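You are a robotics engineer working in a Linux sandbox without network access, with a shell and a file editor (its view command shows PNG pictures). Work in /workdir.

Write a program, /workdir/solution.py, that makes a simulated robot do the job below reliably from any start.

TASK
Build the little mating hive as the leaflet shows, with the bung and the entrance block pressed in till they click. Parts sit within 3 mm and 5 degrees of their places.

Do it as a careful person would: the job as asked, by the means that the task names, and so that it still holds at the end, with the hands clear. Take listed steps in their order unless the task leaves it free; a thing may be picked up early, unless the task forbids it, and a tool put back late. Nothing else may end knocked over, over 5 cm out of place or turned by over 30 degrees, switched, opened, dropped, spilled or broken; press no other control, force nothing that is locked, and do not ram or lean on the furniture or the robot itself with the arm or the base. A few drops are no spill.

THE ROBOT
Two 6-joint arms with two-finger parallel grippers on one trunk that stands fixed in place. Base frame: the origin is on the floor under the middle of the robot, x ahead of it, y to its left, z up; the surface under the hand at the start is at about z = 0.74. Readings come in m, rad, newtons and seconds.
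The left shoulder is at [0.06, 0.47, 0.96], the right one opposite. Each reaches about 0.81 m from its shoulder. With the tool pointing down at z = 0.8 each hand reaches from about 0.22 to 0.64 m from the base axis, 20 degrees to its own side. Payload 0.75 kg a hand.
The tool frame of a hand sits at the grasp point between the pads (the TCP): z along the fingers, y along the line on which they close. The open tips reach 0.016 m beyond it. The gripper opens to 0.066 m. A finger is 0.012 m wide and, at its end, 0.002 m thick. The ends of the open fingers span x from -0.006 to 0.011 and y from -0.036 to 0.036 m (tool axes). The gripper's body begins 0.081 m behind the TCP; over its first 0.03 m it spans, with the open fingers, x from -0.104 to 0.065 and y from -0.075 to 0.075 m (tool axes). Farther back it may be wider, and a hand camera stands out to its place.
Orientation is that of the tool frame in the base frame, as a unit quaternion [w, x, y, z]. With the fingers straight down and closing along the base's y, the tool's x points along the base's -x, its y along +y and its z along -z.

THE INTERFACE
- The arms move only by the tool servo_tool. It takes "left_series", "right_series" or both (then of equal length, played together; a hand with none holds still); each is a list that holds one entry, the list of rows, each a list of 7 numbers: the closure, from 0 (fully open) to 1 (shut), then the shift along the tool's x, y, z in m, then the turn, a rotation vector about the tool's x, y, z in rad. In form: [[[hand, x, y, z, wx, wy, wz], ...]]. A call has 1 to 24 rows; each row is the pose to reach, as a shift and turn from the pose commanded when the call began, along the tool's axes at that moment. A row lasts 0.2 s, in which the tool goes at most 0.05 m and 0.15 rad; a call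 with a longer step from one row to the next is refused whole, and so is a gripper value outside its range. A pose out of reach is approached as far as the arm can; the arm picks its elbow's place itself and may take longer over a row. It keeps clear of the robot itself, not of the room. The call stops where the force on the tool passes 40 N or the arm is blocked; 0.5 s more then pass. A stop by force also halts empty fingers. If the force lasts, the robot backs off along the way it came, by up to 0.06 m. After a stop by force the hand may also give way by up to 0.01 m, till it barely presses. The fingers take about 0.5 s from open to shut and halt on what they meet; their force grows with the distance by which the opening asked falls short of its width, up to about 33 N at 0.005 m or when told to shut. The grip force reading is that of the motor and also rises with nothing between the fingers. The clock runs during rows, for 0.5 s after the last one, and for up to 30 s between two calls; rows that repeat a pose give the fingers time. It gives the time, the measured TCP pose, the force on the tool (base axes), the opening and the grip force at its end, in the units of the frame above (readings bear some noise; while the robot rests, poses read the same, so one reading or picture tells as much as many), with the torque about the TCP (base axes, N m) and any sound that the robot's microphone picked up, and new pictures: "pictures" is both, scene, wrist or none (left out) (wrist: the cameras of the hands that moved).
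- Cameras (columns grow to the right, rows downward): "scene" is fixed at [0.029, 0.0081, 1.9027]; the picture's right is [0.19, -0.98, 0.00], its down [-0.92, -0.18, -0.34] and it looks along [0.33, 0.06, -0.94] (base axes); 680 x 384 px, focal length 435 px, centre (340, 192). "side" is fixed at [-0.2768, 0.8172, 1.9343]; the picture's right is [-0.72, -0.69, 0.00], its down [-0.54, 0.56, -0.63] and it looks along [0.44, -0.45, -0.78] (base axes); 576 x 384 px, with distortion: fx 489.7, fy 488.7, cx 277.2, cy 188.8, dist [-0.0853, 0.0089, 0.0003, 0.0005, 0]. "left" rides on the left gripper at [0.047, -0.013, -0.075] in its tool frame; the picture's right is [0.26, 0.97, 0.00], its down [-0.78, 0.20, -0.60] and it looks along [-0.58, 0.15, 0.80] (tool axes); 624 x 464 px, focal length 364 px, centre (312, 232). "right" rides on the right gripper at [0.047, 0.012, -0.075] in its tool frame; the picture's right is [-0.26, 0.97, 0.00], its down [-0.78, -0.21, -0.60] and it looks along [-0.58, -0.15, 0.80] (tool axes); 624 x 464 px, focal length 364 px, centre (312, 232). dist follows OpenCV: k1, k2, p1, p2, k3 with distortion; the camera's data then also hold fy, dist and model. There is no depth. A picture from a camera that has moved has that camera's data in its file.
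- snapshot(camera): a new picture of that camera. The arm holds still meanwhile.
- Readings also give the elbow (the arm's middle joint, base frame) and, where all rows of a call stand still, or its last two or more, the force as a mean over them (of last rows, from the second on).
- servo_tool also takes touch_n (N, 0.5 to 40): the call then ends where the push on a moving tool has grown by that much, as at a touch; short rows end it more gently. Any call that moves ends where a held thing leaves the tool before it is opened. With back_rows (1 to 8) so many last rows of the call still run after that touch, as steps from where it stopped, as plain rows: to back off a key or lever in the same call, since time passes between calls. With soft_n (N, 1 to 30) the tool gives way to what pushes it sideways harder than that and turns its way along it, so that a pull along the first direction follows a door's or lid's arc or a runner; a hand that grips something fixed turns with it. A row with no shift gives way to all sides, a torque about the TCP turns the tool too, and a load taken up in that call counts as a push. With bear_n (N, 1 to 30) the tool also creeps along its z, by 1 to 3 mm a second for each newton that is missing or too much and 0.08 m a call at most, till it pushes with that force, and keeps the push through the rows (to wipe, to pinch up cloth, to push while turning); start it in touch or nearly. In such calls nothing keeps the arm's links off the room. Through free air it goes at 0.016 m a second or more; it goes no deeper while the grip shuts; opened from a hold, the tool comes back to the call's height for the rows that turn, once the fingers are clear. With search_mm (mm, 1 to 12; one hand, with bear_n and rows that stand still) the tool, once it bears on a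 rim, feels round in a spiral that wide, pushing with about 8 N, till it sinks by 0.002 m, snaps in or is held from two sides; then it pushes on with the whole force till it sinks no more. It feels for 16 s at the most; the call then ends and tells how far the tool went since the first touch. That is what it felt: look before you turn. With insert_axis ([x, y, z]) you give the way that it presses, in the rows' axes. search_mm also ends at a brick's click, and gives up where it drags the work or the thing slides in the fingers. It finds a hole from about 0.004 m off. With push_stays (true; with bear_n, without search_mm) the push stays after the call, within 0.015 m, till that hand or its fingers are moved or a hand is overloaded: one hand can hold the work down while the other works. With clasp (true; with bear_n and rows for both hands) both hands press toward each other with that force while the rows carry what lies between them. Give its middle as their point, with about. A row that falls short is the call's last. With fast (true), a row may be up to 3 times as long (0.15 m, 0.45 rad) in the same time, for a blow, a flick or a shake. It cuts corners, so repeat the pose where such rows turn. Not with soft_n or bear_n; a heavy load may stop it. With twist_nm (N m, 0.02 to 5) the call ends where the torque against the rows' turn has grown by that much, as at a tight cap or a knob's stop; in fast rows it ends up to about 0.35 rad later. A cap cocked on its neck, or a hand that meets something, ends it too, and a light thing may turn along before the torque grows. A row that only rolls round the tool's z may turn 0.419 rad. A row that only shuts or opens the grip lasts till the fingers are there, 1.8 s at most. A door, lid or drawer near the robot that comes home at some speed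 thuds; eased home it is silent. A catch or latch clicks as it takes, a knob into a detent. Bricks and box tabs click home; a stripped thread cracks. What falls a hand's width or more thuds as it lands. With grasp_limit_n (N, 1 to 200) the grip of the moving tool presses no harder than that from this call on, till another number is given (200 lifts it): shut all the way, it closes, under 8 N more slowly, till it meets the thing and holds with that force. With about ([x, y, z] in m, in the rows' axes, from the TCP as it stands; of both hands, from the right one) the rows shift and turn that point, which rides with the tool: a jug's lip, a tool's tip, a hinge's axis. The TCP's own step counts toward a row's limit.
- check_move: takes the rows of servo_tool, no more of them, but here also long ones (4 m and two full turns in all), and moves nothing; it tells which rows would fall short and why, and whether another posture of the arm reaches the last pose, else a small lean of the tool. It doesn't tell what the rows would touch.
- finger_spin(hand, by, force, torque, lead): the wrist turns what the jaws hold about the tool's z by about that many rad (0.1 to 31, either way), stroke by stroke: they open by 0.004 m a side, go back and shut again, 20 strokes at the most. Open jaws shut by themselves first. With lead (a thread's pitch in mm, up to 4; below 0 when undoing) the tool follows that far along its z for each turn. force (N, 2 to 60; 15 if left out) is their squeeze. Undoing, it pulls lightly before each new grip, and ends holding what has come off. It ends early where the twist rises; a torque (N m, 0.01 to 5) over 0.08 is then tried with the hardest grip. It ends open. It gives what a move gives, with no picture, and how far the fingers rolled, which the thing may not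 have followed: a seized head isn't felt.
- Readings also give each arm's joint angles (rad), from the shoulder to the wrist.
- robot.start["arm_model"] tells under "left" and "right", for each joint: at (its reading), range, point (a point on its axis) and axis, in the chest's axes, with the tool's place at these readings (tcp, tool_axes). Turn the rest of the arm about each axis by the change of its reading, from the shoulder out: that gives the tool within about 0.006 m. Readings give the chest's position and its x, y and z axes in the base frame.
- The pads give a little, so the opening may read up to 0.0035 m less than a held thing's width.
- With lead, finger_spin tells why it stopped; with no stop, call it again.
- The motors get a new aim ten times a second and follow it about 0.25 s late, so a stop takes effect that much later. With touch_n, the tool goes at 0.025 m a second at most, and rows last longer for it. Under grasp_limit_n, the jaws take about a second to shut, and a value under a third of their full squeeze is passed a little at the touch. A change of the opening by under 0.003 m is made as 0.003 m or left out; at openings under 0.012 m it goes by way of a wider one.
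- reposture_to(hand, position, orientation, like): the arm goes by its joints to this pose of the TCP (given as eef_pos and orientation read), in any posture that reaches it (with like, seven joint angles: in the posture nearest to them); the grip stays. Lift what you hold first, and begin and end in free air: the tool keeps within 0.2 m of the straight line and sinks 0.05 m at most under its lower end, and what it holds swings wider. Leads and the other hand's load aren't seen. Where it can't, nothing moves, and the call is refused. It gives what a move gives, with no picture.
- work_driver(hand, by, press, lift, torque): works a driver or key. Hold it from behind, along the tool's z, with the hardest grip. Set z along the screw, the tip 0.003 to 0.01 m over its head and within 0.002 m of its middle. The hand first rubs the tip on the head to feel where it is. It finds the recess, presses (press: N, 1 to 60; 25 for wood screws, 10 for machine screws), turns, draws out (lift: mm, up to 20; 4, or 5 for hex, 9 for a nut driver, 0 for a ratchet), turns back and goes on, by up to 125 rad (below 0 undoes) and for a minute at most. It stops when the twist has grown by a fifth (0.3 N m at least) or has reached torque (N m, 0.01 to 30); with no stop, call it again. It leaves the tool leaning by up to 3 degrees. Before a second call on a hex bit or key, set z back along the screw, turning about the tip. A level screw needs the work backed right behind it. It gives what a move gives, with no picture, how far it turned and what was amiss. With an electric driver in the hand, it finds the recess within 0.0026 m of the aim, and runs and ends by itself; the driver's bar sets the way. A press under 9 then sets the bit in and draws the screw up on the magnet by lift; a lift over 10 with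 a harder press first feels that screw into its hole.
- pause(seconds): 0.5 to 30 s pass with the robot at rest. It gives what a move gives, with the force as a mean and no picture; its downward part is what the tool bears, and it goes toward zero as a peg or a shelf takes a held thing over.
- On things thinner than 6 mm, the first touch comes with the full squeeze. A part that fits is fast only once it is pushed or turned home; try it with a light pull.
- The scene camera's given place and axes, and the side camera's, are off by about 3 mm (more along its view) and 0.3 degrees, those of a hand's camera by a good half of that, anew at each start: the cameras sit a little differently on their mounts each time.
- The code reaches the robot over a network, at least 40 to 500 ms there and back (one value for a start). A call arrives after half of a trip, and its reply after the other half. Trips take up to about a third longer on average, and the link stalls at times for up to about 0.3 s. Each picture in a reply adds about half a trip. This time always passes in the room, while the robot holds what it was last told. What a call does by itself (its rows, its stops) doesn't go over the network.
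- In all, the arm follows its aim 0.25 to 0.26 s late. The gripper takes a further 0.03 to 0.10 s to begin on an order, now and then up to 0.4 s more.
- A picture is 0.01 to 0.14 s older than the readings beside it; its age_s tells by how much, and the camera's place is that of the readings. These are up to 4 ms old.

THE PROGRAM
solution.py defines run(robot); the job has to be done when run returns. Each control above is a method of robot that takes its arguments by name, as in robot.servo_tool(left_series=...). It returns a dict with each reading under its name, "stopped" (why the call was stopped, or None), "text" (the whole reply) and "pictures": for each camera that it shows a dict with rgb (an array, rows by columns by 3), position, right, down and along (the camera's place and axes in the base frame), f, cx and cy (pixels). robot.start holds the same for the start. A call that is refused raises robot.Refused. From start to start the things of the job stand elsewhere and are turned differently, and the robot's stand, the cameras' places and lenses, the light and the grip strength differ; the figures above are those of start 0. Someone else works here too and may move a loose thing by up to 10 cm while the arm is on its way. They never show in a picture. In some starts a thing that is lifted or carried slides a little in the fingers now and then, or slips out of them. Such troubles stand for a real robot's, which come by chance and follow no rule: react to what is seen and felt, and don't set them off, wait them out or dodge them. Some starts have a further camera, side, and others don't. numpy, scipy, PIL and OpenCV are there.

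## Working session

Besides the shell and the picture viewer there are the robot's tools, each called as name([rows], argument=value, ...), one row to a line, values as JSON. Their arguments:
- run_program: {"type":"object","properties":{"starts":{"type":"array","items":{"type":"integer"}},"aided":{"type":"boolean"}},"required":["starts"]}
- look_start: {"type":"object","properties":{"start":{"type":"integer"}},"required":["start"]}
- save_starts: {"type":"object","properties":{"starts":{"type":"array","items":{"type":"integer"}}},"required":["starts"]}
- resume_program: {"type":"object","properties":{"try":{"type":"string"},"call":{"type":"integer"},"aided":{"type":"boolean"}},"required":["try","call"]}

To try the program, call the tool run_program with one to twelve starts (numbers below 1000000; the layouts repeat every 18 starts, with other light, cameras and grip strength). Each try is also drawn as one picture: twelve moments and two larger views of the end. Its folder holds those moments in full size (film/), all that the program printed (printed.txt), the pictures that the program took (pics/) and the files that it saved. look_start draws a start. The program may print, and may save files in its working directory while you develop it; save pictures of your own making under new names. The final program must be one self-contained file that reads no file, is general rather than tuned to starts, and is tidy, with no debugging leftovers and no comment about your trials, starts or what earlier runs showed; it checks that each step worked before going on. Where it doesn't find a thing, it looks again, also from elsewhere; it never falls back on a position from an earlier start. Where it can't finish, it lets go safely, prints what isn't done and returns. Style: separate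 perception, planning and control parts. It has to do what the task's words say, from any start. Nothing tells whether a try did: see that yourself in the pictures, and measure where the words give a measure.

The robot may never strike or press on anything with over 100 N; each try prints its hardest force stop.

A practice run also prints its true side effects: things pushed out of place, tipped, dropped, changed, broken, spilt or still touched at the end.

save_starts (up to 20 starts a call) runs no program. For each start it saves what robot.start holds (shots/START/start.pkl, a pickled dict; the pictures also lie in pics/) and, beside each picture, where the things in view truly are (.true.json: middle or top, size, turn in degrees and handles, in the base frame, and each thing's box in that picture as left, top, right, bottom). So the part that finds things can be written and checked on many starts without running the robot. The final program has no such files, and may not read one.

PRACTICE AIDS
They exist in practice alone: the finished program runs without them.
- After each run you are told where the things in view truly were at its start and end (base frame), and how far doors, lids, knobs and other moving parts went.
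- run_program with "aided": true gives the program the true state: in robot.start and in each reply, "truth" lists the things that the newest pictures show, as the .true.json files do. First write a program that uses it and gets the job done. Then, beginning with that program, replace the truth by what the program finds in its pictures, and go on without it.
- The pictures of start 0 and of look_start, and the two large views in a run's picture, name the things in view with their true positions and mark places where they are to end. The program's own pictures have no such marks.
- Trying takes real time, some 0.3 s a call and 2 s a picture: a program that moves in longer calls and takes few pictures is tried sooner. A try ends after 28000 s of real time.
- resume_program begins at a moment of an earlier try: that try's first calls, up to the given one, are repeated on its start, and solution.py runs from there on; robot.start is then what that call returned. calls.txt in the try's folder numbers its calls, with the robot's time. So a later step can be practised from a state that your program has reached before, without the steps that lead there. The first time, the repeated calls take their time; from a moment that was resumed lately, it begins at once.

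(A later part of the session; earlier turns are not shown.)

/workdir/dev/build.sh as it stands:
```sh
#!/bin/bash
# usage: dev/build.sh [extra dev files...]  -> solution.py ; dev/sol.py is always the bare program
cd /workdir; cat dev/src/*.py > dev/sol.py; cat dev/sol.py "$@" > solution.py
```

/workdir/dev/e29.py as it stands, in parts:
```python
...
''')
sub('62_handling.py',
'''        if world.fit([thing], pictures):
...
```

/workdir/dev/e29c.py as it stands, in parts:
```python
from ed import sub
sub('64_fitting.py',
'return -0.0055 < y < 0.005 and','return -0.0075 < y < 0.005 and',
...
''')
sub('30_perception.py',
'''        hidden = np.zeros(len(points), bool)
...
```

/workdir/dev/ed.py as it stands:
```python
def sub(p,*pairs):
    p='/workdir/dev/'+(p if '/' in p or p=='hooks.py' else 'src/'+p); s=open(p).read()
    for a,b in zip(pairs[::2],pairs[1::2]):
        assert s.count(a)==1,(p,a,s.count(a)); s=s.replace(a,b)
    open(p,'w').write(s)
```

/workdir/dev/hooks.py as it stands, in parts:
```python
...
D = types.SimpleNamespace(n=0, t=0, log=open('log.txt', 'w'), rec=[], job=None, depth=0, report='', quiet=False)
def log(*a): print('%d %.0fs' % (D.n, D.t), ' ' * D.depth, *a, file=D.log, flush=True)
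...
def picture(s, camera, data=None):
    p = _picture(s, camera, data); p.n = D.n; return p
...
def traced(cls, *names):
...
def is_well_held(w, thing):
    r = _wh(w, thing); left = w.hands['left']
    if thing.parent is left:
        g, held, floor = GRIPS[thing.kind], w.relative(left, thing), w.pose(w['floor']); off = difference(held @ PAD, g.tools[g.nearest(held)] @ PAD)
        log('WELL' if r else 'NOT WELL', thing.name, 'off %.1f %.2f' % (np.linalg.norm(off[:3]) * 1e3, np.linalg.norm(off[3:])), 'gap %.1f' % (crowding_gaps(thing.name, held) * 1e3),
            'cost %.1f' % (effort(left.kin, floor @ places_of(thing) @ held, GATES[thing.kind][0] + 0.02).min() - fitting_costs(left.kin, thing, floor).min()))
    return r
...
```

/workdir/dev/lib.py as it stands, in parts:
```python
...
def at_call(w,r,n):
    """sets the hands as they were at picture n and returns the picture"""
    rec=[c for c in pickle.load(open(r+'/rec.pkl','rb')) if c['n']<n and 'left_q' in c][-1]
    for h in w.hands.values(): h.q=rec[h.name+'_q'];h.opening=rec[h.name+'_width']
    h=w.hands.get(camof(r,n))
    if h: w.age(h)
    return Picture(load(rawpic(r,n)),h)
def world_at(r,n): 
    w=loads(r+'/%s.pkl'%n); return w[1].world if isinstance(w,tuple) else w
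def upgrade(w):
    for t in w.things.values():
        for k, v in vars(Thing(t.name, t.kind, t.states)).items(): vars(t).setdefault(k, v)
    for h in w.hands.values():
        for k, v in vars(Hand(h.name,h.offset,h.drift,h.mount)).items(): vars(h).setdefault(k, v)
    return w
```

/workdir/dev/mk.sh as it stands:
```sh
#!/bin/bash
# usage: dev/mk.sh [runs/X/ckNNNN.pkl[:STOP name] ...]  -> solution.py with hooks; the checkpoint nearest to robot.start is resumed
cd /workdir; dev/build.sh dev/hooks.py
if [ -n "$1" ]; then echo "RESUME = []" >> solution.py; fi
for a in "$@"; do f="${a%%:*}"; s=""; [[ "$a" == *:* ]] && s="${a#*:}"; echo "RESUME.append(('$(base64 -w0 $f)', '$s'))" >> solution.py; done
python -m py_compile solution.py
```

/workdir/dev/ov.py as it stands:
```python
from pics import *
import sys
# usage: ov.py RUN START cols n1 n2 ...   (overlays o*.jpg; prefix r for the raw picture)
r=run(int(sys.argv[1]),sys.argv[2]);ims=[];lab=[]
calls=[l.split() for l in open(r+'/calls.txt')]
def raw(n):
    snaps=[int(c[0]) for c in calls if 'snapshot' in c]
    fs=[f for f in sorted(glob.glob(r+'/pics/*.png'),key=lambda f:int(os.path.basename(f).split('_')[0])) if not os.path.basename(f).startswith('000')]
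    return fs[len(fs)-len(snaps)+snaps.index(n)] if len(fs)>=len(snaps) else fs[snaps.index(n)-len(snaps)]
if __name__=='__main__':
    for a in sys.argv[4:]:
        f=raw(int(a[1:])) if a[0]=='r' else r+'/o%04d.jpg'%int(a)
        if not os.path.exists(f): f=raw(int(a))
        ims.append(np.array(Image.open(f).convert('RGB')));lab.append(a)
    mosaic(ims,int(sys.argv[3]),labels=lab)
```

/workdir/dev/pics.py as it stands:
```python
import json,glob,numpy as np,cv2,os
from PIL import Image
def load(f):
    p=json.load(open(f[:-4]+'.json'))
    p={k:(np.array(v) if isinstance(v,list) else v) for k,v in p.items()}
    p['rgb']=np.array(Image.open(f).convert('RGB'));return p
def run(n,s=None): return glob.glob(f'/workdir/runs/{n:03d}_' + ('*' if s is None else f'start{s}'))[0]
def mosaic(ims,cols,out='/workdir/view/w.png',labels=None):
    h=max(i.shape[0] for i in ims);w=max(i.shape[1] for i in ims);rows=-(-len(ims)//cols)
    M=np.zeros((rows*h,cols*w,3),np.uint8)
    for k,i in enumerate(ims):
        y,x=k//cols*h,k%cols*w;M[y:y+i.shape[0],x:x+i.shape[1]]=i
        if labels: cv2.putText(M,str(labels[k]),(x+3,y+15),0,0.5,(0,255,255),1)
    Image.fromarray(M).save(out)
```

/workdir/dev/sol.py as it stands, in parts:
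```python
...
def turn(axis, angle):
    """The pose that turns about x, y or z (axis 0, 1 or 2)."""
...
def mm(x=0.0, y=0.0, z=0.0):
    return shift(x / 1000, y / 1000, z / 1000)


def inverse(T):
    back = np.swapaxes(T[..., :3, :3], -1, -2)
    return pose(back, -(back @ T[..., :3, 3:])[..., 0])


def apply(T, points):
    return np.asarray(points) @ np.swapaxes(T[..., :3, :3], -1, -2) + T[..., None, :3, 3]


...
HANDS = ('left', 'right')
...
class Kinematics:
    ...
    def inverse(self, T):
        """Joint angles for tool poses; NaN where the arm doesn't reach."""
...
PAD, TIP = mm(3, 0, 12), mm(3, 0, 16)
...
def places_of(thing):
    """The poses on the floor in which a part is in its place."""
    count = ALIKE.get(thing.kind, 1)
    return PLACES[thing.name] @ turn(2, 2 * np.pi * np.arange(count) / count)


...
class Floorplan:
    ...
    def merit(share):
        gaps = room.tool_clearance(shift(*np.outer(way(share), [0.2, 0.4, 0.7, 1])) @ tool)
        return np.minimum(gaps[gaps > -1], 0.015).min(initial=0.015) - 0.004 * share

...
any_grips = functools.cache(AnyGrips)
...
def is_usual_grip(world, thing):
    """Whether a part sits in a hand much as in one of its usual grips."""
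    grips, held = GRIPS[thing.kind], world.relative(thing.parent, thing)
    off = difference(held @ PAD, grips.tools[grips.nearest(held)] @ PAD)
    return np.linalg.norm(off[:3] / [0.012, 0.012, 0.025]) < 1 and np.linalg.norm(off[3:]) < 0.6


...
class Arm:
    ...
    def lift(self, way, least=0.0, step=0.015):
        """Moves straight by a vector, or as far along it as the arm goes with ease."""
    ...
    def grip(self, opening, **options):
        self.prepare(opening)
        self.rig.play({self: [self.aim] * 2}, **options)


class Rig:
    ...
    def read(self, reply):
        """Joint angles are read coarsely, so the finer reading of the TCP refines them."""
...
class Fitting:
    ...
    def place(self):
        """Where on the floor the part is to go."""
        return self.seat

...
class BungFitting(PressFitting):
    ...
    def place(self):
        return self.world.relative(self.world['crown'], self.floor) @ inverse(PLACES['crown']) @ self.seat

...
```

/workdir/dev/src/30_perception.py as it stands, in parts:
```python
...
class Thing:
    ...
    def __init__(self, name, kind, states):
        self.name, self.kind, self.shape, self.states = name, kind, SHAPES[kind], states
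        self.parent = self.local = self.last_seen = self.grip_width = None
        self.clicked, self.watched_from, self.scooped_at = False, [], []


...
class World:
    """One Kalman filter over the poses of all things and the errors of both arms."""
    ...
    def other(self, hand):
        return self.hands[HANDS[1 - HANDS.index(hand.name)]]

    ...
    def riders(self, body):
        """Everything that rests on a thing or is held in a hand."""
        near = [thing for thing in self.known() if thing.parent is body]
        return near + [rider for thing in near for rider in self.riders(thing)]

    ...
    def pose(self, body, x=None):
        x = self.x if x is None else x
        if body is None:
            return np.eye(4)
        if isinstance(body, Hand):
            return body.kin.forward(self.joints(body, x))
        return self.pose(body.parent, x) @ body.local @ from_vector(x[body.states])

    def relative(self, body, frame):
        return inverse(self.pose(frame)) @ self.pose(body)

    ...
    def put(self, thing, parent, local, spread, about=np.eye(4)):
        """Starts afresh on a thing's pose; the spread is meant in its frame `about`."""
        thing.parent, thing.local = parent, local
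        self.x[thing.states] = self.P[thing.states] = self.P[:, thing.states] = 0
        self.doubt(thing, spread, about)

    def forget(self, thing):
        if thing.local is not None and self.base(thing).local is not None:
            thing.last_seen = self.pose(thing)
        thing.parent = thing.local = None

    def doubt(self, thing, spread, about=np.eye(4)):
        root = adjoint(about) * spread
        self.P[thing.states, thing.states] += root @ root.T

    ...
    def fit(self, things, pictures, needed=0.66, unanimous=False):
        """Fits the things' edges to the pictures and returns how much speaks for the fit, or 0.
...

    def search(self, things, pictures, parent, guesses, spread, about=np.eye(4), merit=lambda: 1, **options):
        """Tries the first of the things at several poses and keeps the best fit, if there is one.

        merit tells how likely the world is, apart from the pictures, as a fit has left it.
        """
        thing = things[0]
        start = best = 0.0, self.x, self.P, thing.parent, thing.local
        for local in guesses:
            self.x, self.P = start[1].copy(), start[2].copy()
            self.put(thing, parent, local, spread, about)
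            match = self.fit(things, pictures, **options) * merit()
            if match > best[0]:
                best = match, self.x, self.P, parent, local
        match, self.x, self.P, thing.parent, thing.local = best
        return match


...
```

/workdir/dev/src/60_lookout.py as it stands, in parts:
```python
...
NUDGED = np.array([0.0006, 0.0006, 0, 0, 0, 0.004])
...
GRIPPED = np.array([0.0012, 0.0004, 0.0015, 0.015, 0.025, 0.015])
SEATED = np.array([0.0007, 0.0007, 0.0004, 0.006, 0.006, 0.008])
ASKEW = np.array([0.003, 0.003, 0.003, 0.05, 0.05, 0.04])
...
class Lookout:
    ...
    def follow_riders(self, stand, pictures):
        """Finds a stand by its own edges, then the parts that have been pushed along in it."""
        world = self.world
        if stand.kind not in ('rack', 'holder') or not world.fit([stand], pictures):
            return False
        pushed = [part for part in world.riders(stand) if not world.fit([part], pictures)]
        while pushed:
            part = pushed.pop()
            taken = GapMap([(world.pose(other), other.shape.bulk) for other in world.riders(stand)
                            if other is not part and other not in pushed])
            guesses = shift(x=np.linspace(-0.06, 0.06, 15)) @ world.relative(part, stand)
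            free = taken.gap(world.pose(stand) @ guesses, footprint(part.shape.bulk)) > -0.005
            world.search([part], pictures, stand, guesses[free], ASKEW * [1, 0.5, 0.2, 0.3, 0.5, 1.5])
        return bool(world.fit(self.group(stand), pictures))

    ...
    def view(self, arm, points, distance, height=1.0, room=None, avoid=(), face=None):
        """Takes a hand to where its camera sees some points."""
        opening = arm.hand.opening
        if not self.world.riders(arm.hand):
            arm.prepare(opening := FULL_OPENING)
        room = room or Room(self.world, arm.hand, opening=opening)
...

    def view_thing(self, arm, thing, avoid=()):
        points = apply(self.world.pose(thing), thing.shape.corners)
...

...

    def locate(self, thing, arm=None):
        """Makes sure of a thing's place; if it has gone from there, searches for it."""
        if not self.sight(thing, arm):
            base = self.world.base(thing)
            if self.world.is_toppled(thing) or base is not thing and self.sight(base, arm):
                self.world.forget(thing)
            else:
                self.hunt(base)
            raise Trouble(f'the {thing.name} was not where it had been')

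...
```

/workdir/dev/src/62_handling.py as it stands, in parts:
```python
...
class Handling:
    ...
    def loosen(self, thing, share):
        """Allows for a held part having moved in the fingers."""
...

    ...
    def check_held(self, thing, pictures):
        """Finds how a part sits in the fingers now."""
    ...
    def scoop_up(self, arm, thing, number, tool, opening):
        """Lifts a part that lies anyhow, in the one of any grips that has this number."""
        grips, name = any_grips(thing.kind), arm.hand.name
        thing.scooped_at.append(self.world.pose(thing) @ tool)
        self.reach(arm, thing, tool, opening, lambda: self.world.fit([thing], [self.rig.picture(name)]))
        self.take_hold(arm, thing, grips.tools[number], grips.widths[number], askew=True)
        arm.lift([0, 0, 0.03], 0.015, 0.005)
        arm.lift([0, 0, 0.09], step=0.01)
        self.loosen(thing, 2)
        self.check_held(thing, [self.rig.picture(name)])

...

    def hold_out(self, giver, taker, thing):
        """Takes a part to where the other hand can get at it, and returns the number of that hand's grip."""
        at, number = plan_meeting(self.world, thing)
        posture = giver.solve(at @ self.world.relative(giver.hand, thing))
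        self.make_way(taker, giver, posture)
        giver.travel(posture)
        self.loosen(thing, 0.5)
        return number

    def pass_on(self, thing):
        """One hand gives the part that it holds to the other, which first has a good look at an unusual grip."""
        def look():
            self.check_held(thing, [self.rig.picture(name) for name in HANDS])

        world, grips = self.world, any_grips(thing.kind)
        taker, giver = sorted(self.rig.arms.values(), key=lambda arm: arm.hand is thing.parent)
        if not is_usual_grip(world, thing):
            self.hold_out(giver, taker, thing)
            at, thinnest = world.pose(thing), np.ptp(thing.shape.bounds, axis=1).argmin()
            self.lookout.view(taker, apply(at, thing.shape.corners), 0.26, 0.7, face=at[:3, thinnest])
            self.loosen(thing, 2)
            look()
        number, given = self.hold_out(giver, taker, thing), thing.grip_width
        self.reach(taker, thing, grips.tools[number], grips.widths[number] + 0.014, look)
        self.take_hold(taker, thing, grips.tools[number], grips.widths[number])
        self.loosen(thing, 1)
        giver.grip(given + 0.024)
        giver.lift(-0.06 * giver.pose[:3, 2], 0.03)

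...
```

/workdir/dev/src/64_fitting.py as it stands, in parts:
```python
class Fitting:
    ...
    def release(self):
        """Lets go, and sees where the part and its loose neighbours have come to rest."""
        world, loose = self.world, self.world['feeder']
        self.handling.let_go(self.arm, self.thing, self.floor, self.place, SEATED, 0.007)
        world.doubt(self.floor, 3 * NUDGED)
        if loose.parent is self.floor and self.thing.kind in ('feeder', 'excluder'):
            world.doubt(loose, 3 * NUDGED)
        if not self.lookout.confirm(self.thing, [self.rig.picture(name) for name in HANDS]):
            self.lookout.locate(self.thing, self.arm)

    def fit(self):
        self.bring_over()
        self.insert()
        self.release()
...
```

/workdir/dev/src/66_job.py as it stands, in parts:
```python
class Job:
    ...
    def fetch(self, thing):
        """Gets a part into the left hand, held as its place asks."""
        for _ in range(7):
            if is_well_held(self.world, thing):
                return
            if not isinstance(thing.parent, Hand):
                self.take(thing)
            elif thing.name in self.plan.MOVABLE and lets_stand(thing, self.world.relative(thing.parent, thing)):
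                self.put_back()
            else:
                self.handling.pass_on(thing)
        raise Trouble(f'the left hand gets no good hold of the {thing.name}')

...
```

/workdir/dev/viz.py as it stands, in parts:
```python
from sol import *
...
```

```bash
cd /workdir/dev; sed -n '/^def plan_view/,/^def /p' src/45_plans.py; sed -n '/    def confirm/,/pushed = \[/p' src/60_lookout.py; sed -n '/^def install/,$p' hooks.py | head -5; grep -n "search\|def fit" hooks.py | head
```

```text
def plan_view(hand, room, points, distance, height, beside, avoid, opening, face=None):
    """A posture from which a hand's camera has some points in view, past its own fingers.

    distance and height (the angle over the table) are those wished for; `beside` is a
    posture to keep near, `avoid` are postures that have been tried, and `face` is the
    normal of a board that should not be seen edge on.
    """
    far, rise, around, roll, nod = (a.ravel() for a in np.meshgrid(
        distance * np.array([1, 1.25, 1.55]), np.radians([28, 38, 50, 62, 76]),
        np.radians(np.arange(0, 360, 15)), np.radians(np.arange(0, 360, 30)), [-0.12, -0.3]))
    cameras = (shift(*points.mean(0)) @ turn(2, around) @ turn(1, np.pi / 2 - rise) @ shift(z=far)
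               @ turn(0, np.pi) @ turn(2, roll) @ turn(0, nod))
    tools = cameras @ inverse(hand.camera)
    q = hand.kin.inverse(tools)
    seen = hand.sees(apply(inverse(tools), points).reshape(-1, 3), opening).reshape(len(q), -1)
    cost = (strain(q) + 2 * (far / distance - 1) + 2 * (rise - height) ** 2 + 0.1 * q[:, 3] ** 2 - nod
            + 3 * (1 - seen.mean(1)) + 1.5 * np.linalg.norm((q - beside) * JOINT_REACH, axis=1))
    if face is not None:
        cost += 6 * np.maximum(0.55 - np.abs((cameras[:, :3, 3] - points.mean(0)) @ face) / far, 0)
    for tried in avoid:
        cost += 3 * (np.linalg.norm(cameras[:, :3, 3] - (hand.kin.forward(tried) @ hand.camera)[:3, 3],
                                    axis=1) < 0.1)
    order = [k for k, in cheapest(np.nan_to_num(cost, nan=np.inf, posinf=np.inf), 1500)]
    for some in np.array_split(order, 75):
        clear = some[room.clearance(q[some]) > 0.032] if len(some) else []
        if len(clear):
            return q[clear[0]]
    raise Trouble(f'the {hand.name} camera finds no place to look from')


    def confirm(self, thing, pictures):
        """Whether the pictures show a thing that stands about where it is thought to."""
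        world, group, base = self.world, self.group(thing), self.world.base(thing)
        if world.fit(group, pictures):
            return True
        if base is thing and world.is_toppled(thing):
            return bool(world.search(group, pictures, None, [world.pose(thing)], 0.5 * TUMBLED, thing.shape.middle))
        if base is not thing:
            leans = np.array([0, -0.09, 0.09] if base.kind == 'rack' else [0])
            return self.confirm(base, pictures) and bool(
                world.fit(group, pictures)
                or world.search(group, pictures, base, world.relative(thing, base) @ turn(0, leans), ASKEW)
                or self.follow_riders(base, pictures) and world.fit(group, pictures))
        if (world.search(group, pictures, None, self.either_way(thing, world.pose(thing)), 1.5 * LYING)
                or self.follow_riders(thing, pictures)):
            return True
        score, at = self.detect(Survey(pictures[0], world.camera(pictures[0])), thing, world.pose(thing))
        return score > self.LIKELY and bool(world.search(group, pictures, None, self.either_way(thing, at), LYING))

    def follow_riders(self, stand, pictures):
        """Finds a stand by its own edges, then the parts that have been pushed along in it."""
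        world = self.world
        if stand.kind not in ('rack', 'holder') or not world.fit([stand], pictures):
            return False
        pushed = [part for part in world.riders(stand) if not world.fit([part], pictures)]
48:def fit(w, things, pictures, *a, **k):
59:_search = World.search
60:def search(w, things, pictures, *a, **k):
62:    try: m = _search(w, things, pictures, *a, **k)
67:World.search = search
```

```bash
cd /workdir/dev; cat > /tmp/e2.py <<'EOF'
from ed import sub
sub('30_perception.py',
'self.clicked, self.watched_from, self.scooped_at = False, [], []',
'self.clicked = self.has_strayed = False\n        self.watched_from, self.scooped_at = [], []',
'''            thing.last_seen = self.pose(thing)
        thing.parent''','''            thing.last_seen, thing.has_strayed = self.pose(thing), True
        thing.parent''',
'''    def search(self, things, pictures, parent, guesses, spread, about=np.eye(4), merit=lambda: 1, **options):
        """Tries the first of the things at several poses and keeps the best fit, if there is one.

        merit tells how likely the world is, apart from the pictures, as a fit has left it.
        """
        thing = things[0]
        start = best = 0.0, self.x, self.P, thing.parent, thing.local
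        for local in guesses:
            self.x, self.P = start[1].copy(), start[2].copy()
            self.put(thing, parent, local, spread, about)
            match = self.fit(things, pictures, **options) * merit()
            if match > best[0]:
                best = match, self.x, self.P, parent, local
        match, self.x, self.P, thing.parent, thing.local = best
        return match
''','''    def trials(self, things, pictures, parent, guesses, spread, about=np.eye(4), merit=lambda: 1, **options):
        """Fits the first of the things from several poses, on trial. Returns each fit's score and the state it left.

        merit tells how likely the world is, apart from the pictures, as a fit has left it.
        """
        thing, results = things[0], []
        start = self.x, self.P, thing.parent, thing.local
        for local in guesses:
            self.x, self.P = start[0].copy(), start[1].copy()
            self.put(thing, parent, local, spread, about)
            results.append((self.fit(things, pictures, **options) * merit(), (self.x, self.P, parent, local)))
        self.x, self.P, thing.parent, thing.local = start
        return results

    def search(self, things, *arguments, **options):
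        """Keeps the best of some trials, if any fits, and returns its score."""
        score, state = max(self.trials(things, *arguments, **options), key=lambda trial: trial[0], default=(0, None))
        if score:
            self.x, self.P, things[0].parent, things[0].local = state
        return score
''')
sub('60_lookout.py','''            part = pushed.pop()
''','''            part = pushed.pop()
            part.has_strayed = True
''')
sub('62_handling.py','''    def pass_on(self, thing):
        """One hand gives the part that it holds to the other, which first has a good look at an unusual grip."""
        def look():
            self.check_held(thing, [self.rig.picture(name) for name in HANDS])

        world, grips = self.world, any_grips(thing.kind)
        taker, giver = sorted(self.rig.arms.values(), key=lambda arm: arm.hand is thing.parent)
        if not is_usual_grip(world, thing):
            self.hold_out(giver, taker, thing)
            at, thinnest = world.pose(thing), np.ptp(thing.shape.bounds, axis=1).argmin()
            self.lookout.view(taker, apply(at, thing.shape.corners), 0.26, 0.7, face=at[:3, thinnest])
            self.loosen(thing, 2)
            look()
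        number, given = self.hold_out(giver, taker, thing), thing.grip_width
''','''    def inspect(self, thing, views):
        """Has the free hand look at a held part's broad side from a new place, and returns its picture."""
        at, thinnest = self.world.pose(thing), np.ptp(thing.shape.bounds, axis=1).argmin()
        free = self.rig.arms[self.world.other(thing.parent).name]
        self.lookout.view(free, apply(at, thing.shape.corners), 0.23, 0.7, avoid=views, face=0.7 * at[:3, thinnest])
        views.append(free.q)
        pictures = {name: self.rig.picture(name) for name in HANDS}
        self.loosen(thing, 2 / len(views))
        self.check_held(thing, list(pictures.values()))
        return pictures[free.hand.name]

    def check_roll(self, thing):
        """Tells a held end wall's height from its width, which is just a little more."""
        world, hand, middle = self.world, thing.parent, thing.shape.middle
        rolls, scores, views = middle @ turn(1, np.array([0, np.pi / 2])) @ inverse(middle), np.zeros(2), []
        self.hold_out(thing)
        while len(views) < 2 or len(views) < 5 and np.ptp(scores) < 8:
            pictures = [self.inspect(thing, views)]
            trials = world.trials([thing], pictures, hand, world.relative(thing, hand) @ rolls, ASKEW, middle)
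            scores += np.multiply(*zip(*[(score, all(t[0] for t in trials)) for score, _ in trials]))
        held = world.relative(thing, hand) @ rolls[scores.argmax()]
        world.put(thing, hand, held, GRIPPED, inverse(held) @ PAD)
        thing.has_strayed = False

    def pass_on(self, thing):
        """One hand gives the part that it holds to the other, which first has a good look at an unusual grip."""
        def look():
            self.check_held(thing, [self.rig.picture(name) for name in HANDS])

        grips, (taker, giver) = any_grips(thing.kind), self.free_and_holding(thing)
        if not is_usual_grip(self.world, thing):
            self.hold_out(thing)
            self.inspect(thing, [])
        number, given = self.hold_out(thing), thing.grip_width
''',
'''            scores += np.multiply(*zip(*[(score, all(t[0] for t in trials)) for score, _ in trials]))
''','''            fits = np.array([score for score, _ in trials])
            scores += fits * fits.all()
''',
'''        free = self.rig.arms[self.world.other(thing.parent).name]
''','''        free = self.free_and_holding(thing)[0]
''',
'''    def hold_out(self, giver, taker, thing):
        """Takes a part to where the other hand can get at it, and returns the number of that hand's grip."""
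''','''    def free_and_holding(self, thing):
        return sorted(self.rig.arms.values(), key=lambda arm: arm.hand is thing.parent)

    def hold_out(self, thing):
        """Takes a part to where the other hand can get at it, and returns the number of that hand's grip."""
        taker, giver = self.free_and_holding(thing)
''')
sub('66_job.py','''        for _ in range(7):
            if is_well_held(self.world, thing):
''','''        for _ in range(7):
            if isinstance(thing.parent, Hand) and thing.kind == 'end wall' and thing.has_strayed:
                self.handling.check_roll(thing)
            if is_well_held(self.world, thing):
''')
EOF
PYTHONPATH=. python /tmp/e2.py; sed -n 40,135p hooks.py; grep -n "forget" src/*.py
```

```text
_conv = World._convinces
def conv(w, things, m, needed):
    hits, weight, number, step = m.hits, m.trace.weight, m.trace.number, m.step
    D.report = f'{hits @ weight / weight.sum():.2f} chi {step @ step:.0f}/{len(step)} ' + ' '.join(f'{things[k].name[:2]}{m.share(number == k, 0):.2f}x{(number == k).sum()}' for k in np.unique(number) if (number == k).sum() > 15 or k == 0)
    if len(m.trace.pictures) > 1: D.report += ' |' + ''.join(f' {m.share(m.trace.shot == k, 0):.2f}x{(m.trace.shot == k).sum()}' for k in range(2))
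    return _conv(w, things, m, needed)
World._convinces = conv
_fit = World.fit
def fit(w, things, pictures, *a, **k):
    D.report = 'unseen'; m = _fit(w, things, pictures, *a, **k)
    if D.report == 'told': return m
    log(('s-' if D.quiet else '') + ('fit' if m else 'FAIL'), things[0].name, [p.n for p in pictures], D.report, '=%.0f' % m if D.quiet else '')
    D.report = 'told'
    for p in pictures:
        if not D.quiet and (m or getattr(p, 'drawn', 0) == 0):
            p.drawn = 1; cv2.imwrite('o%04d.jpg' % p.n, overlay(w, p, w.known()), [1, 85])
            if not m and p is pictures[0]: open('w%04d.pkl' % p.n, 'wb').write(dumps(w))
    return m
World.fit = fit
_search = World.search
def search(w, things, pictures, *a, **k):
    D.quiet = True
    try: m = _search(w, things, pictures, *a, **k)
    finally: D.quiet = False
    for p in pictures:
        if m: cv2.imwrite('o%04d.jpg' % p.n, overlay(w, p, w.known()), [1, 85])
    return m
World.search = search
def where(T): return '%.0f %.0f %.0f' % (*T[:2, 3] * 1e3, np.degrees(yaw_of(T))) if T is not None else None
_detect = Lookout.detect
def detect(s, survey, thing, around=None, *a, **k):
    r = _detect(s, survey, thing, around, *a, **k); d = around is not None and r[1] is not None and np.linalg.norm((r[1] - around)[:2, 3]) * 1e3
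    D.dets = getattr(D, 'dets', []) + ['%s %.2f %s' % (thing.name, r[0], '~%.0f/%.0f' % (d, np.degrees(wrap(yaw_of(r[1]) - yaw_of(around)))) if d and d < 15 else '@' + str(where(r[1])))]
    if not getattr(D, 'batch', 0): log('det', *D.dets); D.dets = []
    return r
Lookout.detect = detect
_glance = Lookout.glance
def glance(s):
    D.batch = 1; old = {t: s.world.pose(t) for t in s.world.lying()}
    try: _glance(s)
    finally: D.batch = 0; log('glance', ', '.join(getattr(D, 'dets', []))); D.dets = []
    for t, T in old.items():
        if not np.allclose(T, s.world.pose(t)): log('!! MOVED', t.name, where(T), '->', where(s.world.pose(t)))
Lookout.glance = glance
def traced(cls, *names):
    for name in names:
        def wrap_(f, name=name):
            def g(s, *a, **k):
                log(name, *[getattr(x, 'name', None) or x.hand.name for x in a if isinstance(x, (Thing, Arm))], *[x for x in a if isinstance(x, (str, float))]); D.depth += 1
                try: return f(s, *a, **k)
                except Trouble as e:
                    if not getattr(e, 'told', 0): e.told = 1; log('TROUBLE in', name, e)
                    raise
                finally: D.depth -= 1
            return g
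        setattr(cls, name, wrap_(getattr(cls, name)))
traced(Handling, 'pick', 'set_down', 'pass_on', 'scoop_up'); traced(Job, 'rescue', 'park_part', 'drag', 'build', 'recover', 'bring_floor'); traced(Lookout, 'sight', 'hunt', 'find_fallen', 'find_tumbled', 'calibrate')
_close = Handling.take_hold
def take_hold(s, arm, thing, grip, *a, **k):
    e = to_vector(inverse(grip @ PAD) @ s.world.relative(arm.hand, thing) @ PAD) * 1e3
    try: _close(s, arm, thing, grip, *a, **k)
    finally: log('close err', e, 'lean %.0f' % np.degrees(np.arccos(-grip[2, 2])), 'pad', (grip @ PAD)[:3, 3] * 1e3, 'q', (arm.q * 100).round().astype(int), 'width %.1f' % (arm.hand.opening * 1e3))
Handling.take_hold = take_hold
_held = Handling.check_held
def check_held(s, thing, pictures):
    a = s.world.relative(thing, thing.parent); _held(s, thing, pictures); b = s.world.relative(thing, thing.parent)
    v = to_vector(inverse(PAD) @ b @ inverse(a) @ PAD) * 1e3
    if max(np.linalg.norm(v[:3]), np.linalg.norm(v[3:]) / 20) > 1: log('held moved', v, 'w %.1f' % (thing.parent.opening * 1e3))
Handling.check_held = check_held
_look = Fitting.look
def look(s, *a, **k):
    r = _look(s, *a, **k); log('offset', s.offset() * 1e3); return r
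Fitting.look = look
class Pk(pickle.Pickler):
    def persistent_id(s, o):
        if isinstance(o, Spy): return 'robot'
        if isinstance(o, Floorplan): return 'plan'
        if isinstance(o, Shape): return next(k for k, v in SHAPES.items() if v is o)
def dumps(o): b = io.BytesIO(); Pk(b).dump(o); return zlib.compress(b.getvalue())
def loads(b, robot=None):
    u = pickle.Unpickler(io.BytesIO(zlib.decompress(b))); u.persistent_load = lambda k: robot if k == 'robot' else None if k == 'plan' else SHAPES[k]; return u.load()
def checkpoint(tag):
    open('ck%04d.pkl' % D.n, 'wb').write(dumps((D.n, D.job, tag))); log('CHECKPOINT', tag)
    pickle.dump(D.rec, open('rec.pkl', 'wb'))
_build = Job.build
def build(s, thing):
    checkpoint(thing.name); _build(s, thing)
    w = s.world; log('DONE', thing.name, to_vector(inverse(PLACES[thing.name]) @ w.relative(thing, s.floor))[:3] * 1e3, 'misfit %.2f' % misfit(thing, w.relative(thing, s.floor)), 'hive', where(w.pose(s.floor)),
        *(['feeder', w.relative(w['feeder'], s.floor)[:3, 3] * 1e3] if thing.name in ('excluder', 'frame 4') else []))
Job.build = build
_bring = Job.bring_floor
def bring(s): checkpoint('floor'); _bring(s); log('STATION', where(s.world.pose(s.floor)), '%.1f' % s.station_cost)
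Job.bring_floor = bring
_recover = Job.recover
def recover(s, thoroughly): checkpoint('recover'); _recover(s, thoroughly)
Job.recover = recover
src/30_perception.py:270:    def forget(self, thing):
src/35_survey.py:178:    world.forget(thing)
src/60_lookout.py:56:            world.forget(thing)
src/60_lookout.py:198:                self.world.forget(thing)
src/60_lookout.py:233:            world.forget(thing)
src/60_lookout.py:242:                world.forget(thing)
src/60_lookout.py:258:            world.forget(thing)
src/62_handling.py:217:                world.forget(thing)
```

```bash
cd /workdir/dev; python - <<'EOF'
s=open('hooks.py').read()
s=s.replace("World.search = search\n","""World.search = search
_trials = World.trials
def trials(w, *a, **k):
    q = getattr(D, 'quiet', False); D.quiet = True
    try: r = _trials(w, *a, **k)
    finally: D.quiet = q
    if not q: log('TRIALS', np.array([t[0] for t in r]))
    return r
World.trials = trials
""")
s=s.replace("'pass_on', 'scoop_up')","'pass_on', 'scoop_up', 'check_roll')")
open('hooks.py','w').write(s)
EOF
cd ..; sed -n '/^def run/,$p' dev/hooks.py | head -40; cat dev/sm.sh; dev/mk.sh 'runs/030_start56/ck0199.pkl:front wall' 'runs/030_start47/ck0177.pkl:left wall' 'runs/028_start20/ck0206.pkl:right wall' 'runs/024_start23/ck0201.pkl:block' 'runs/026_start12/ck0037.pkl:back wall'
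```

```text
def run(robot):
    spy = Spy(robot)
    try:
        if RESUME:
            cks = [(*loads(base64.b64decode(b), spy), stop) for b, stop in RESUME]
            D.n, job, tag, STOP = min(cks, key=lambda c: sum(np.abs(h.q - np.delete(robot.start[n + '_joint angles'], 2)).sum() for n, h in c[1].world.hands.items()))
            for n, h in job.world.hands.items():
                if 'lens' not in vars(h): h.lens = Lens(robot.snapshot(camera=n)['pictures'][n])
            D.job = job; job.rig.read(robot.start); job.plan = Floorplan(job.world)
            if globals().get('PATCH'): PATCH(job)
            for t in job.world.things.values():
                for k, v in vars(Thing(t.name, t.kind, t.states)).items(): vars(t).setdefault(k, v)
                if isinstance(t.parent, Hand) and t.grip_width is None: t.grip_width = GRIPS[t.kind].width
            for a in job.rig.arms.values():
                if 'aim_known' not in vars(a): a.start_afresh()
            try:
                if tag == 'recover': job.recover(False)
                if not job.station_cost and tag == 'floor' or not job.station_cost and tag == 'recover': job.attempt(job.bring_floor)
                for _ in range(17):
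                    if job.to_do() and job.to_do()[0].name != STOP: job.attempt(job.build, job.to_do()[0])
            except Trouble as e: print('Stopping', e)
            job.finish()
        else:
            init = Job.__init__
            def grab(s, r): init(s, r); D.job = s
            Job.__init__ = grab; _run(spy)
    except Exception: log('CRASH', traceback.format_exc()); print(D.n, traceback.format_exc()[-400:])
    log('END cpu %.0f' % time.process_time(), [t.name for t in D.job.to_do()]); checkpoint('end')
#!/bin/bash
# usage: sm.sh RUN [START] : short summary of logs
for d in /workdir/runs/$(printf %03d $1)_start${2:-*}; do echo "== $(basename $d) offers $(grep -c ' offer ' $d/log.txt) FAILs $(grep -c ' FAIL' $d/log.txt)"; grep -E "TROUBLE|!!|CRASH|END|STATION|Error" $d/log.txt | grep -v "\['heard: snap'\]" | cut -c1-${W:-190} | sed 's/  */ /g' | head -${N:-14}; done
```

resume_program(try="030_start56", call=199)

```text
start 56: the program ran to its end; ended at 627 s after 106 calls; force stops 0; side effects: none; picture: runs/040_start56/film.png
truly, at the start (base frame, m): hive floor middle [0.571, 0.095, 0.81], turned -100.0 degrees; blue back wall middle [0.621, 0.446, 0.798], turned -83.0 degrees; white end wall middle [0.505, 0.5, 0.798], turned -83.0 degrees; white end wall middle [0.523, 0.365, 0.798], turned -83.0 degrees; yellow front wall middle [0.573, 0.44, 0.798], turned -83.0 degrees; green feeder middle [0.357, 0.05, 0.788], turned 7.0 degrees; white queen excluder middle [0.346, -0.271, 0.801], turned -94.0 degrees; small comb frame middle [0.358, -0.083, 0.805], turned -94.0 degrees; small comb frame middle [0.355, -0.13, 0.805], turned -94.0 degrees; small comb frame middle [0.352, -0.177, 0.805], turned -94.0 degrees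; small comb frame middle [0.349, -0.224, 0.805], turned -94.0 degrees; crown board middle [0.389, 0.488, 0.751], turned -89.0 degrees; red hive roof middle [0.594, -0.253, 0.763], turned 76.0 degrees; red entrance block middle [0.416, 0.308, 0.748], turned -90.0 degrees; feed hole bung middle [0.512, 0.272, 0.751], turned -98.0 degrees; comb holder middle [0.352, -0.177, 0.788], turned -94.0 degrees
truly, at the end (base frame, m): hive floor middle [0.396, 0.2, 0.81], turned -163.0 degrees; blue back wall middle [0.416, 0.133, 0.806], turned -163.0 degrees; white end wall middle [0.502, 0.217, 0.806], turned -73.0 degrees; white end wall middle [0.298, 0.155, 0.806], turned -73.0 degrees; yellow front wall middle [0.572, 0.44, 0.798], turned -83.0 degrees; green feeder middle [0.463, 0.662, 0.788], turned -121.0 degrees; white queen excluder middle [0.346, -0.271, 0.801], turned -94.0 degrees; small comb frame middle [0.358, -0.083, 0.805], turned -94.0 degrees; small comb frame middle [0.355, -0.13, 0.805], turned -94.0 degrees; small comb frame middle [0.352, -0.177, 0.805], turned -94.0 degrees; small comb frame middle [0.349, -0.224, 0.805], turned -94.0 degrees; crown board middle [0.389, 0.488, 0.751], turned -89.0 degrees; red hive roof middle [0.594, -0.253, 0.763], turned 76.0 degrees; red entrance block middle [0.303, 0.322, 0.748], turned 150.0 degrees; feed hole bung middle [0.303, 0.662, 0.751], turned 142.0 degrees
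Not done: front wall, block, feeder, excluder, frame 1, frame 2, frame 3, frame 4, crown, bung, roof.
```

```bash
cd /workdir; grep -vE "s-FAIL|s-fit| fit " runs/040_start56/log.txt | cut -c1-170 | sed 's/  */ /g' | head -70
```

```text
199 0s CHECKPOINT right wall
199 0s build right wall
200 0s glance feeder 0.54 ~4/2, bung 0.53 ~2/-23, roof 0.78 ~3/0
200 0s sight right wall left
206 416s FAIL right wall [206] 0.88 chi 3/14 ri0.56x51 ra0.97x183 fr0.96x48 
206 416s FAIL right wall [206] 0.87 chi 3/14 ri0.54x51 ra0.97x186 fr0.93x48 
206 416s FAIL right wall [206] 0.54 chi 2/5 ri0.54x51 
206 416s pick left right wall
212 429s close err [ 0.3 0.4 -0.2 -1.4 -0.4 0.7] lean 0 pad [ 0. 0. 80.] q [ 28 61 143 0 112 -114] width 8.0
215 432s check_roll right wall
215 432s MEET no 265/14 pad [35. 0. 48.] z [-0.9 0. -0.4] y [0. 1. 0.] w 9 at [300. 40. 920.] up [ 0. 0. 100.]
219 447s held moved [ 1.6 -0.1 -0.2 3.5 -23.6 7.3] w 8.0
219 447s TRIALS [16. 18.1]
222 451s held moved [ 0.6 0.3 0.8 2.9 -2.3 -3.7] w 8.0
222 451s TRIALS [19.3 18.8]
225 458s TRIALS [16.6 16.6]
229 466s held moved [ 1.6 0.1 0.2 1.5 2.8 -4.1] w 8.0
229 466s TRIALS [17.8 18.8]
233 475s TRIALS [15.8 16.7]
233 475s NOT WELL right wall off 39.5 1.13 gap -8.0 cost inf
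233 475s pass_on right wall
233 475s MEET no 262/14 pad [36. 0. 46.] z [-0.7 0. -0.7] y [0. 1. 0.] w 9 at [300. 40. 920.] up [ 0. 0. 100.]
239 494s MEET no 262/14 pad [36. 0. 46.] z [-0.7 0. -0.7] y [0. 1. 0.] w 9 at [300. 40. 920.] up [ 0. 0. 100.]
250 511s close err [-1. -0.7 -0.5 -3.2 2.6 2.3] lean 45 pad [36.5 0. 46.5] q [ 129 22 178 -73 56 -212] width 8.0
252 514s pass_on right wall
252 514s MEET no 2/14 pad [ 0. 0. 80.] z [ 0.3 0. -1. ] y [0. 1. 0.] w 9 at [300. 40. 920.] up [ 0. 0. 100.]
261 546s held moved [ 0.8 -0.6 -0.4 -2.1 -1.8 5.1] w 8.0
261 546s MEET no 2/14 pad [ 0. 0. 80.] z [ 0.3 0. -1. ] y [0. 1. 0.] w 9 at [300. 40. 920.] up [ 0. 0. 100.]
273 569s close err [ 0.6 0.6 -1.2 -0.8 0.7 -5.4] lean 16 pad [ 0. 0. 80.] q [103 28 139 8 121 -30] width 8.0
275 572s WELL right wall off 1.2 0.00 gap 4.7 cost 0.0
280 584s held moved [ 0.4 0.1 -1. 3.5 -2.3 3. ] w 8.0
280 584s offset [ -1.6 -0.3 157.2 -2. -1.2 -5.9]
280 584s WELL right wall off 0.3 0.01 gap 5.5 cost 0.0
280 584s offer 0.124 0.008
283 587s offset [ -0.4 -0.8 129. -2.9 2.7 0.6]
292 596s offset [ -0.3 -0.2 115.5 -1.5 2.1 0.4]
295 600s offset [ -0.8 -0.1 102.1 -2.4 3.6 4.5]
296 605s release
301 609s DONE right wall [0. 0. 0.1] misfit 0.02 hive 401 185 -163
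305 627s END cpu 30 ['front wall', 'block', 'feeder', 'excluder', 'frame 1', 'frame 2', 'frame 3', 'frame 4', 'crown', 'bung', 'roof']
305 627s CHECKPOINT end
```

```bash
cd /workdir/dev; python ov.py 40 56 3 r219 r222 r225 r229 r233 233
```

```text
(no output)
```

View /workdir/view/w.png

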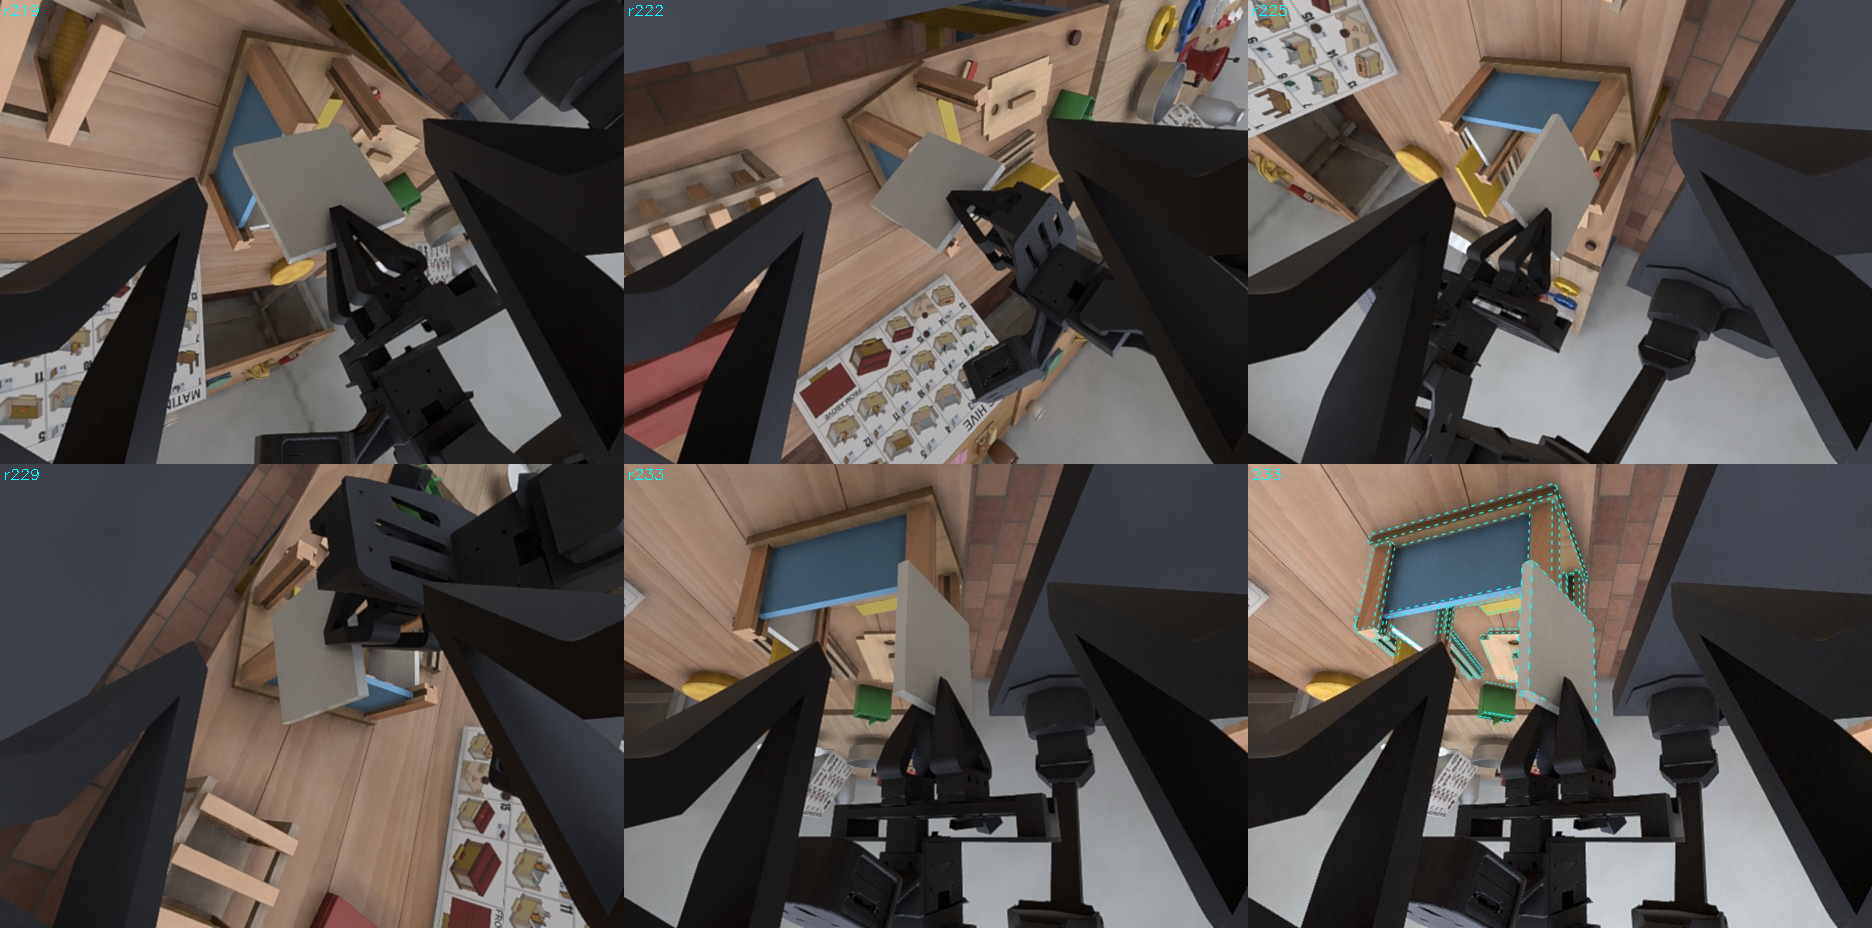

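```bash
cd /workdir/dev; cat > t_roll2.py <<'EOF'
from lib import *
import time,copy
np.set_printoptions(suppress=True,precision=1,linewidth=200)
out=[]
for r in sorted(glob.glob('/workdir/runs/029_start*')+glob.glob('/workdir/runs/030_start*')):
    L=open(r+'/log.txt').read().split('\n')
    for name in ('left wall','right wall'):
        k=[i for i,l in enumerate(L) if 'DONE '+name in l]
        if not k: continue
        ck=int(L[k[0]].split()[0])
        w=upgrade(world_at(r,'ck%04d'%ck)); t=w[name]; fl=w['floor']
        ps=[at_call(w,r,ck-1),at_call(w,r,ck)]
        at=w.relative(t,fl); place=min(places_of(t),key=lambda p:np.abs(p-at).sum())
        rolled=place@mm(z=51)@turn(1,np.pi/2)@mm(z=-50)
        w.doubt(fl,NUDGED)
        group=[t,fl]+[p for p in w.riders(fl) if p is not t]
        tr=w.trials(group,ps,fl,[place,rolled],np.array([.5,.7,.1,6,.5,8])/1000*[1,1,1,1,1,1],t.shape.middle) if 0 else None
        sc=[];zs=[]
        for g in (place,rolled):
            s=w.trials(group,ps,fl,[g],np.array([.4,.7,.15,6,1,8])/1000,inverse(g)@place)[0][0]; sc.append(s)
        x,P,l=w.x,w.P,t.local
        w.search(group,ps,fl,[place@mm(z=1)],np.array([.5,.7,2,6,1,8])/1000)
        z=(inverse(place)@w.relative(t,fl))[2,3]*1e3
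        out.append('%s%s %.1f z%.1f'%(r[-2:],name[0],sc[0]-sc[1],z))
print(', '.join(out))
EOF
timeout 550 python t_roll2.py
```

```text
25l 9.8 z-0.2, 25r 10.4 z-0.1, 29l 5.3 z0.1, 29r 11.2 z-0.0, 32l 9.4 z-0.2, 32r 5.8 z-0.1, 36l 10.9 z-0.2, 36r 9.5 z-0.0, 37l 10.4 z-0.0, 37r 3.4 z-0.0, 38l 9.4 z-0.2, 38r 10.0 z-0.0, 39l 5.6 z-0.1, 39r 3.2 z-0.1, 41l 9.8 z-0.2, 41r 6.8 z-0.4, 42l 5.8 z-0.2, 42r 11.6 z-0.4, 44l 11.2 z-0.2, 44r 10.5 z-0.0, 45l 12.4 z-0.4, 45r 13.1 z-0.4, 46l 3.2 z-0.2, 46r 10.7 z-0.0, 48l 3.7 z-0.2, 48r 12.3 z0.0, 50l 9.5 z-0.2, 50r 6.0 z-0.0, 51l 12.4 z-0.2, 51r 7.2 z-0.1, 52l 7.5 z-0.2, 52r 6.0 z-0.2, 53l 2.7 z0.1, 53r 9.9 z-0.3, 54l 6.3 z-0.1, 54r 10.4 z-0.2, 55l 7.2 z-0.1, 55r 8.6 z-0.1, 56l 9.5 z-0.1, 56r -2.7 z1.2, 57l 6.1 z-0.2, 57r 5.3 z-0.0
```

```bash
cd /workdir/dev; cat > /tmp/e3.py <<'EOF'
from ed import sub
s=open('src/62_handling.py').read()
a=s.index('    def inspect(self'); b=s.index('    def pass_on(self')
open('src/62_handling.py','w').write(s[:a]+s[b:])
sub('62_handling.py','''            self.hold_out(thing)
            self.inspect(thing, [])
''','''            self.hold_out(thing)
            at, thinnest = self.world.pose(thing), np.ptp(thing.shape.bounds, axis=1).argmin()
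            self.lookout.view(taker, apply(at, thing.shape.corners), 0.26, 0.7, face=at[:3, thinnest])
            self.loosen(thing, 2)
            look()
''','''        grips, name = any_grips(thing.kind), arm.hand.name
''','''        grips, name, in_hive = any_grips(thing.kind), arm.hand.name, thing.parent is self.world['floor']
''','arm.lift([0, 0, 0.09], step=0.01)','arm.lift([0, 0, 0.11 if in_hive else 0.09], step=0.01)')
sub('30_perception.py','self.clicked = self.has_strayed = False\n        self.watched_from, self.scooped_at = [], []','self.clicked, self.watched_from, self.scooped_at = False, [], []',
'thing.last_seen, thing.has_strayed = self.pose(thing), True','thing.last_seen = self.pose(thing)')
sub('60_lookout.py','''            part.has_strayed = True
''','','''    def locate(self, thing, arm=None):''','''    def check_roll(self, wall, place, arm):
        """Notes if an end wall stands on its side in the hive: it is just a little wider than high."""
        world, guesses = self.world, [place, place @ mm(z=51) @ turn(1, np.pi / 2) @ mm(z=-50)]
        scores, views = np.zeros(2), []
        while len(views) < 3 and np.ptp(scores) < 2.5:
            if views:
                self.view_thing(arm, wall, views)
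            views.append(arm.q)
            trials = world.trials(self.group(wall), [self.rig.picture(name) for name in HANDS], wall.parent, guesses,
                                  SEATED * [0.3, 1, 0.5, 1, 0.2, 1], wall.shape.middle)
            fits = np.array([score for score, _ in trials])
            scores += fits * fits.all()
        if scores[1] > scores[0] + 2:
            world.put(wall, wall.parent, guesses[1], SEATED, wall.shape.middle)

    def locate(self, thing, arm=None):''')
sub('66_job.py','''            if isinstance(thing.parent, Hand) and thing.kind == 'end wall' and thing.has_strayed:
                self.handling.check_roll(thing)
''','')
sub('64_fitting.py','''            self.lookout.locate(self.thing, self.arm)

    def fit(self):''','''            self.lookout.locate(self.thing, self.arm)
        if self.thing.kind == 'end wall':
            self.lookout.check_roll(self.thing, self.place, self.arm)

    def fit(self):''')
s=open('hooks.py').read()
s=s.replace("'scoop_up', 'check_roll')","'scoop_up')").replace("traced(Lookout, 'sight',","traced(Lookout, 'check_roll', 'sight',")
open('hooks.py','w').write(s)
EOF
PYTHONPATH=. python /tmp/e3.py; grep -n "def is_toppled" -A4 src/30_perception.py; grep -n "def group" -A8 src/60_lookout.py; cd ..; dev/build.sh; cd dev; python - <<'EOF'
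s=open('t_roll2.py').read()
a=s.index("        tr=w.trials"); b=s.index("print(', '")
s=s[:a]+"""        sc=[x[0] for x in w.trials(group,ps,fl,[place,rolled],SEATED*[0.3,1,0.5,1,0.2,1],t.shape.middle)]
        out.append('%s%s %.1f'%(r[-2:],name[0],sc[0]-sc[1]))
"""+s[b:]
open('t_roll2.py','w').write(s)
EOF
timeout 550 python t_roll2.py
```

```text
252:    def is_toppled(self, thing):
253-        """Whether a thing lies or leans, or has come to rest on another that is not meant to carry it."""
254-        at = self.pose(thing)
255-        return at[2, 2] < 0.97 or thing.parent is None and at[2, 3] + thing.shape.bounds[2, 0] > TABLE + 0.004
256-
111:    def group(self, thing):
112-        """A thing first, then all that stands together with it."""
113-        base = self.world.base(thing)
114-        return [thing] + [other for other in [base] + self.world.riders(base) if other is not thing]
115-
116-    def confirm(self, thing, pictures):
117-        """Whether the pictures show a thing that stands about where it is thought to."""
118-        world, group, base = self.world, self.group(thing), self.world.base(thing)
119-        if world.fit(group, pictures):
25l 8.7, 25r 8.5, 29l 2.6, 29r 8.1, 32l 9.3, 32r 2.4, 36l 9.2, 36r 11.9, 37l 9.7, 37r 2.2, 38l 10.7, 38r 10.5, 39l 1.6, 39r 3.6, 41l 4.7, 41r 1.4, 42l 4.7, 42r 11.5, 44l 4.8, 44r 10.8, 45l 13.6, 45r 8.2, 46l 1.0, 46r 6.5, 48l 2.2, 48r 7.9, 50l 12.3, 50r 2.3, 51l 11.2, 51r 10.2, 52l 7.5, 52r 6.4, 53l 1.9, 53r 12.3, 54l 1.9, 54r 8.2, 55l 6.9, 55r 7.3, 56l 9.9, 56r -1.6, 57l 6.3, 57r 2.3
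```

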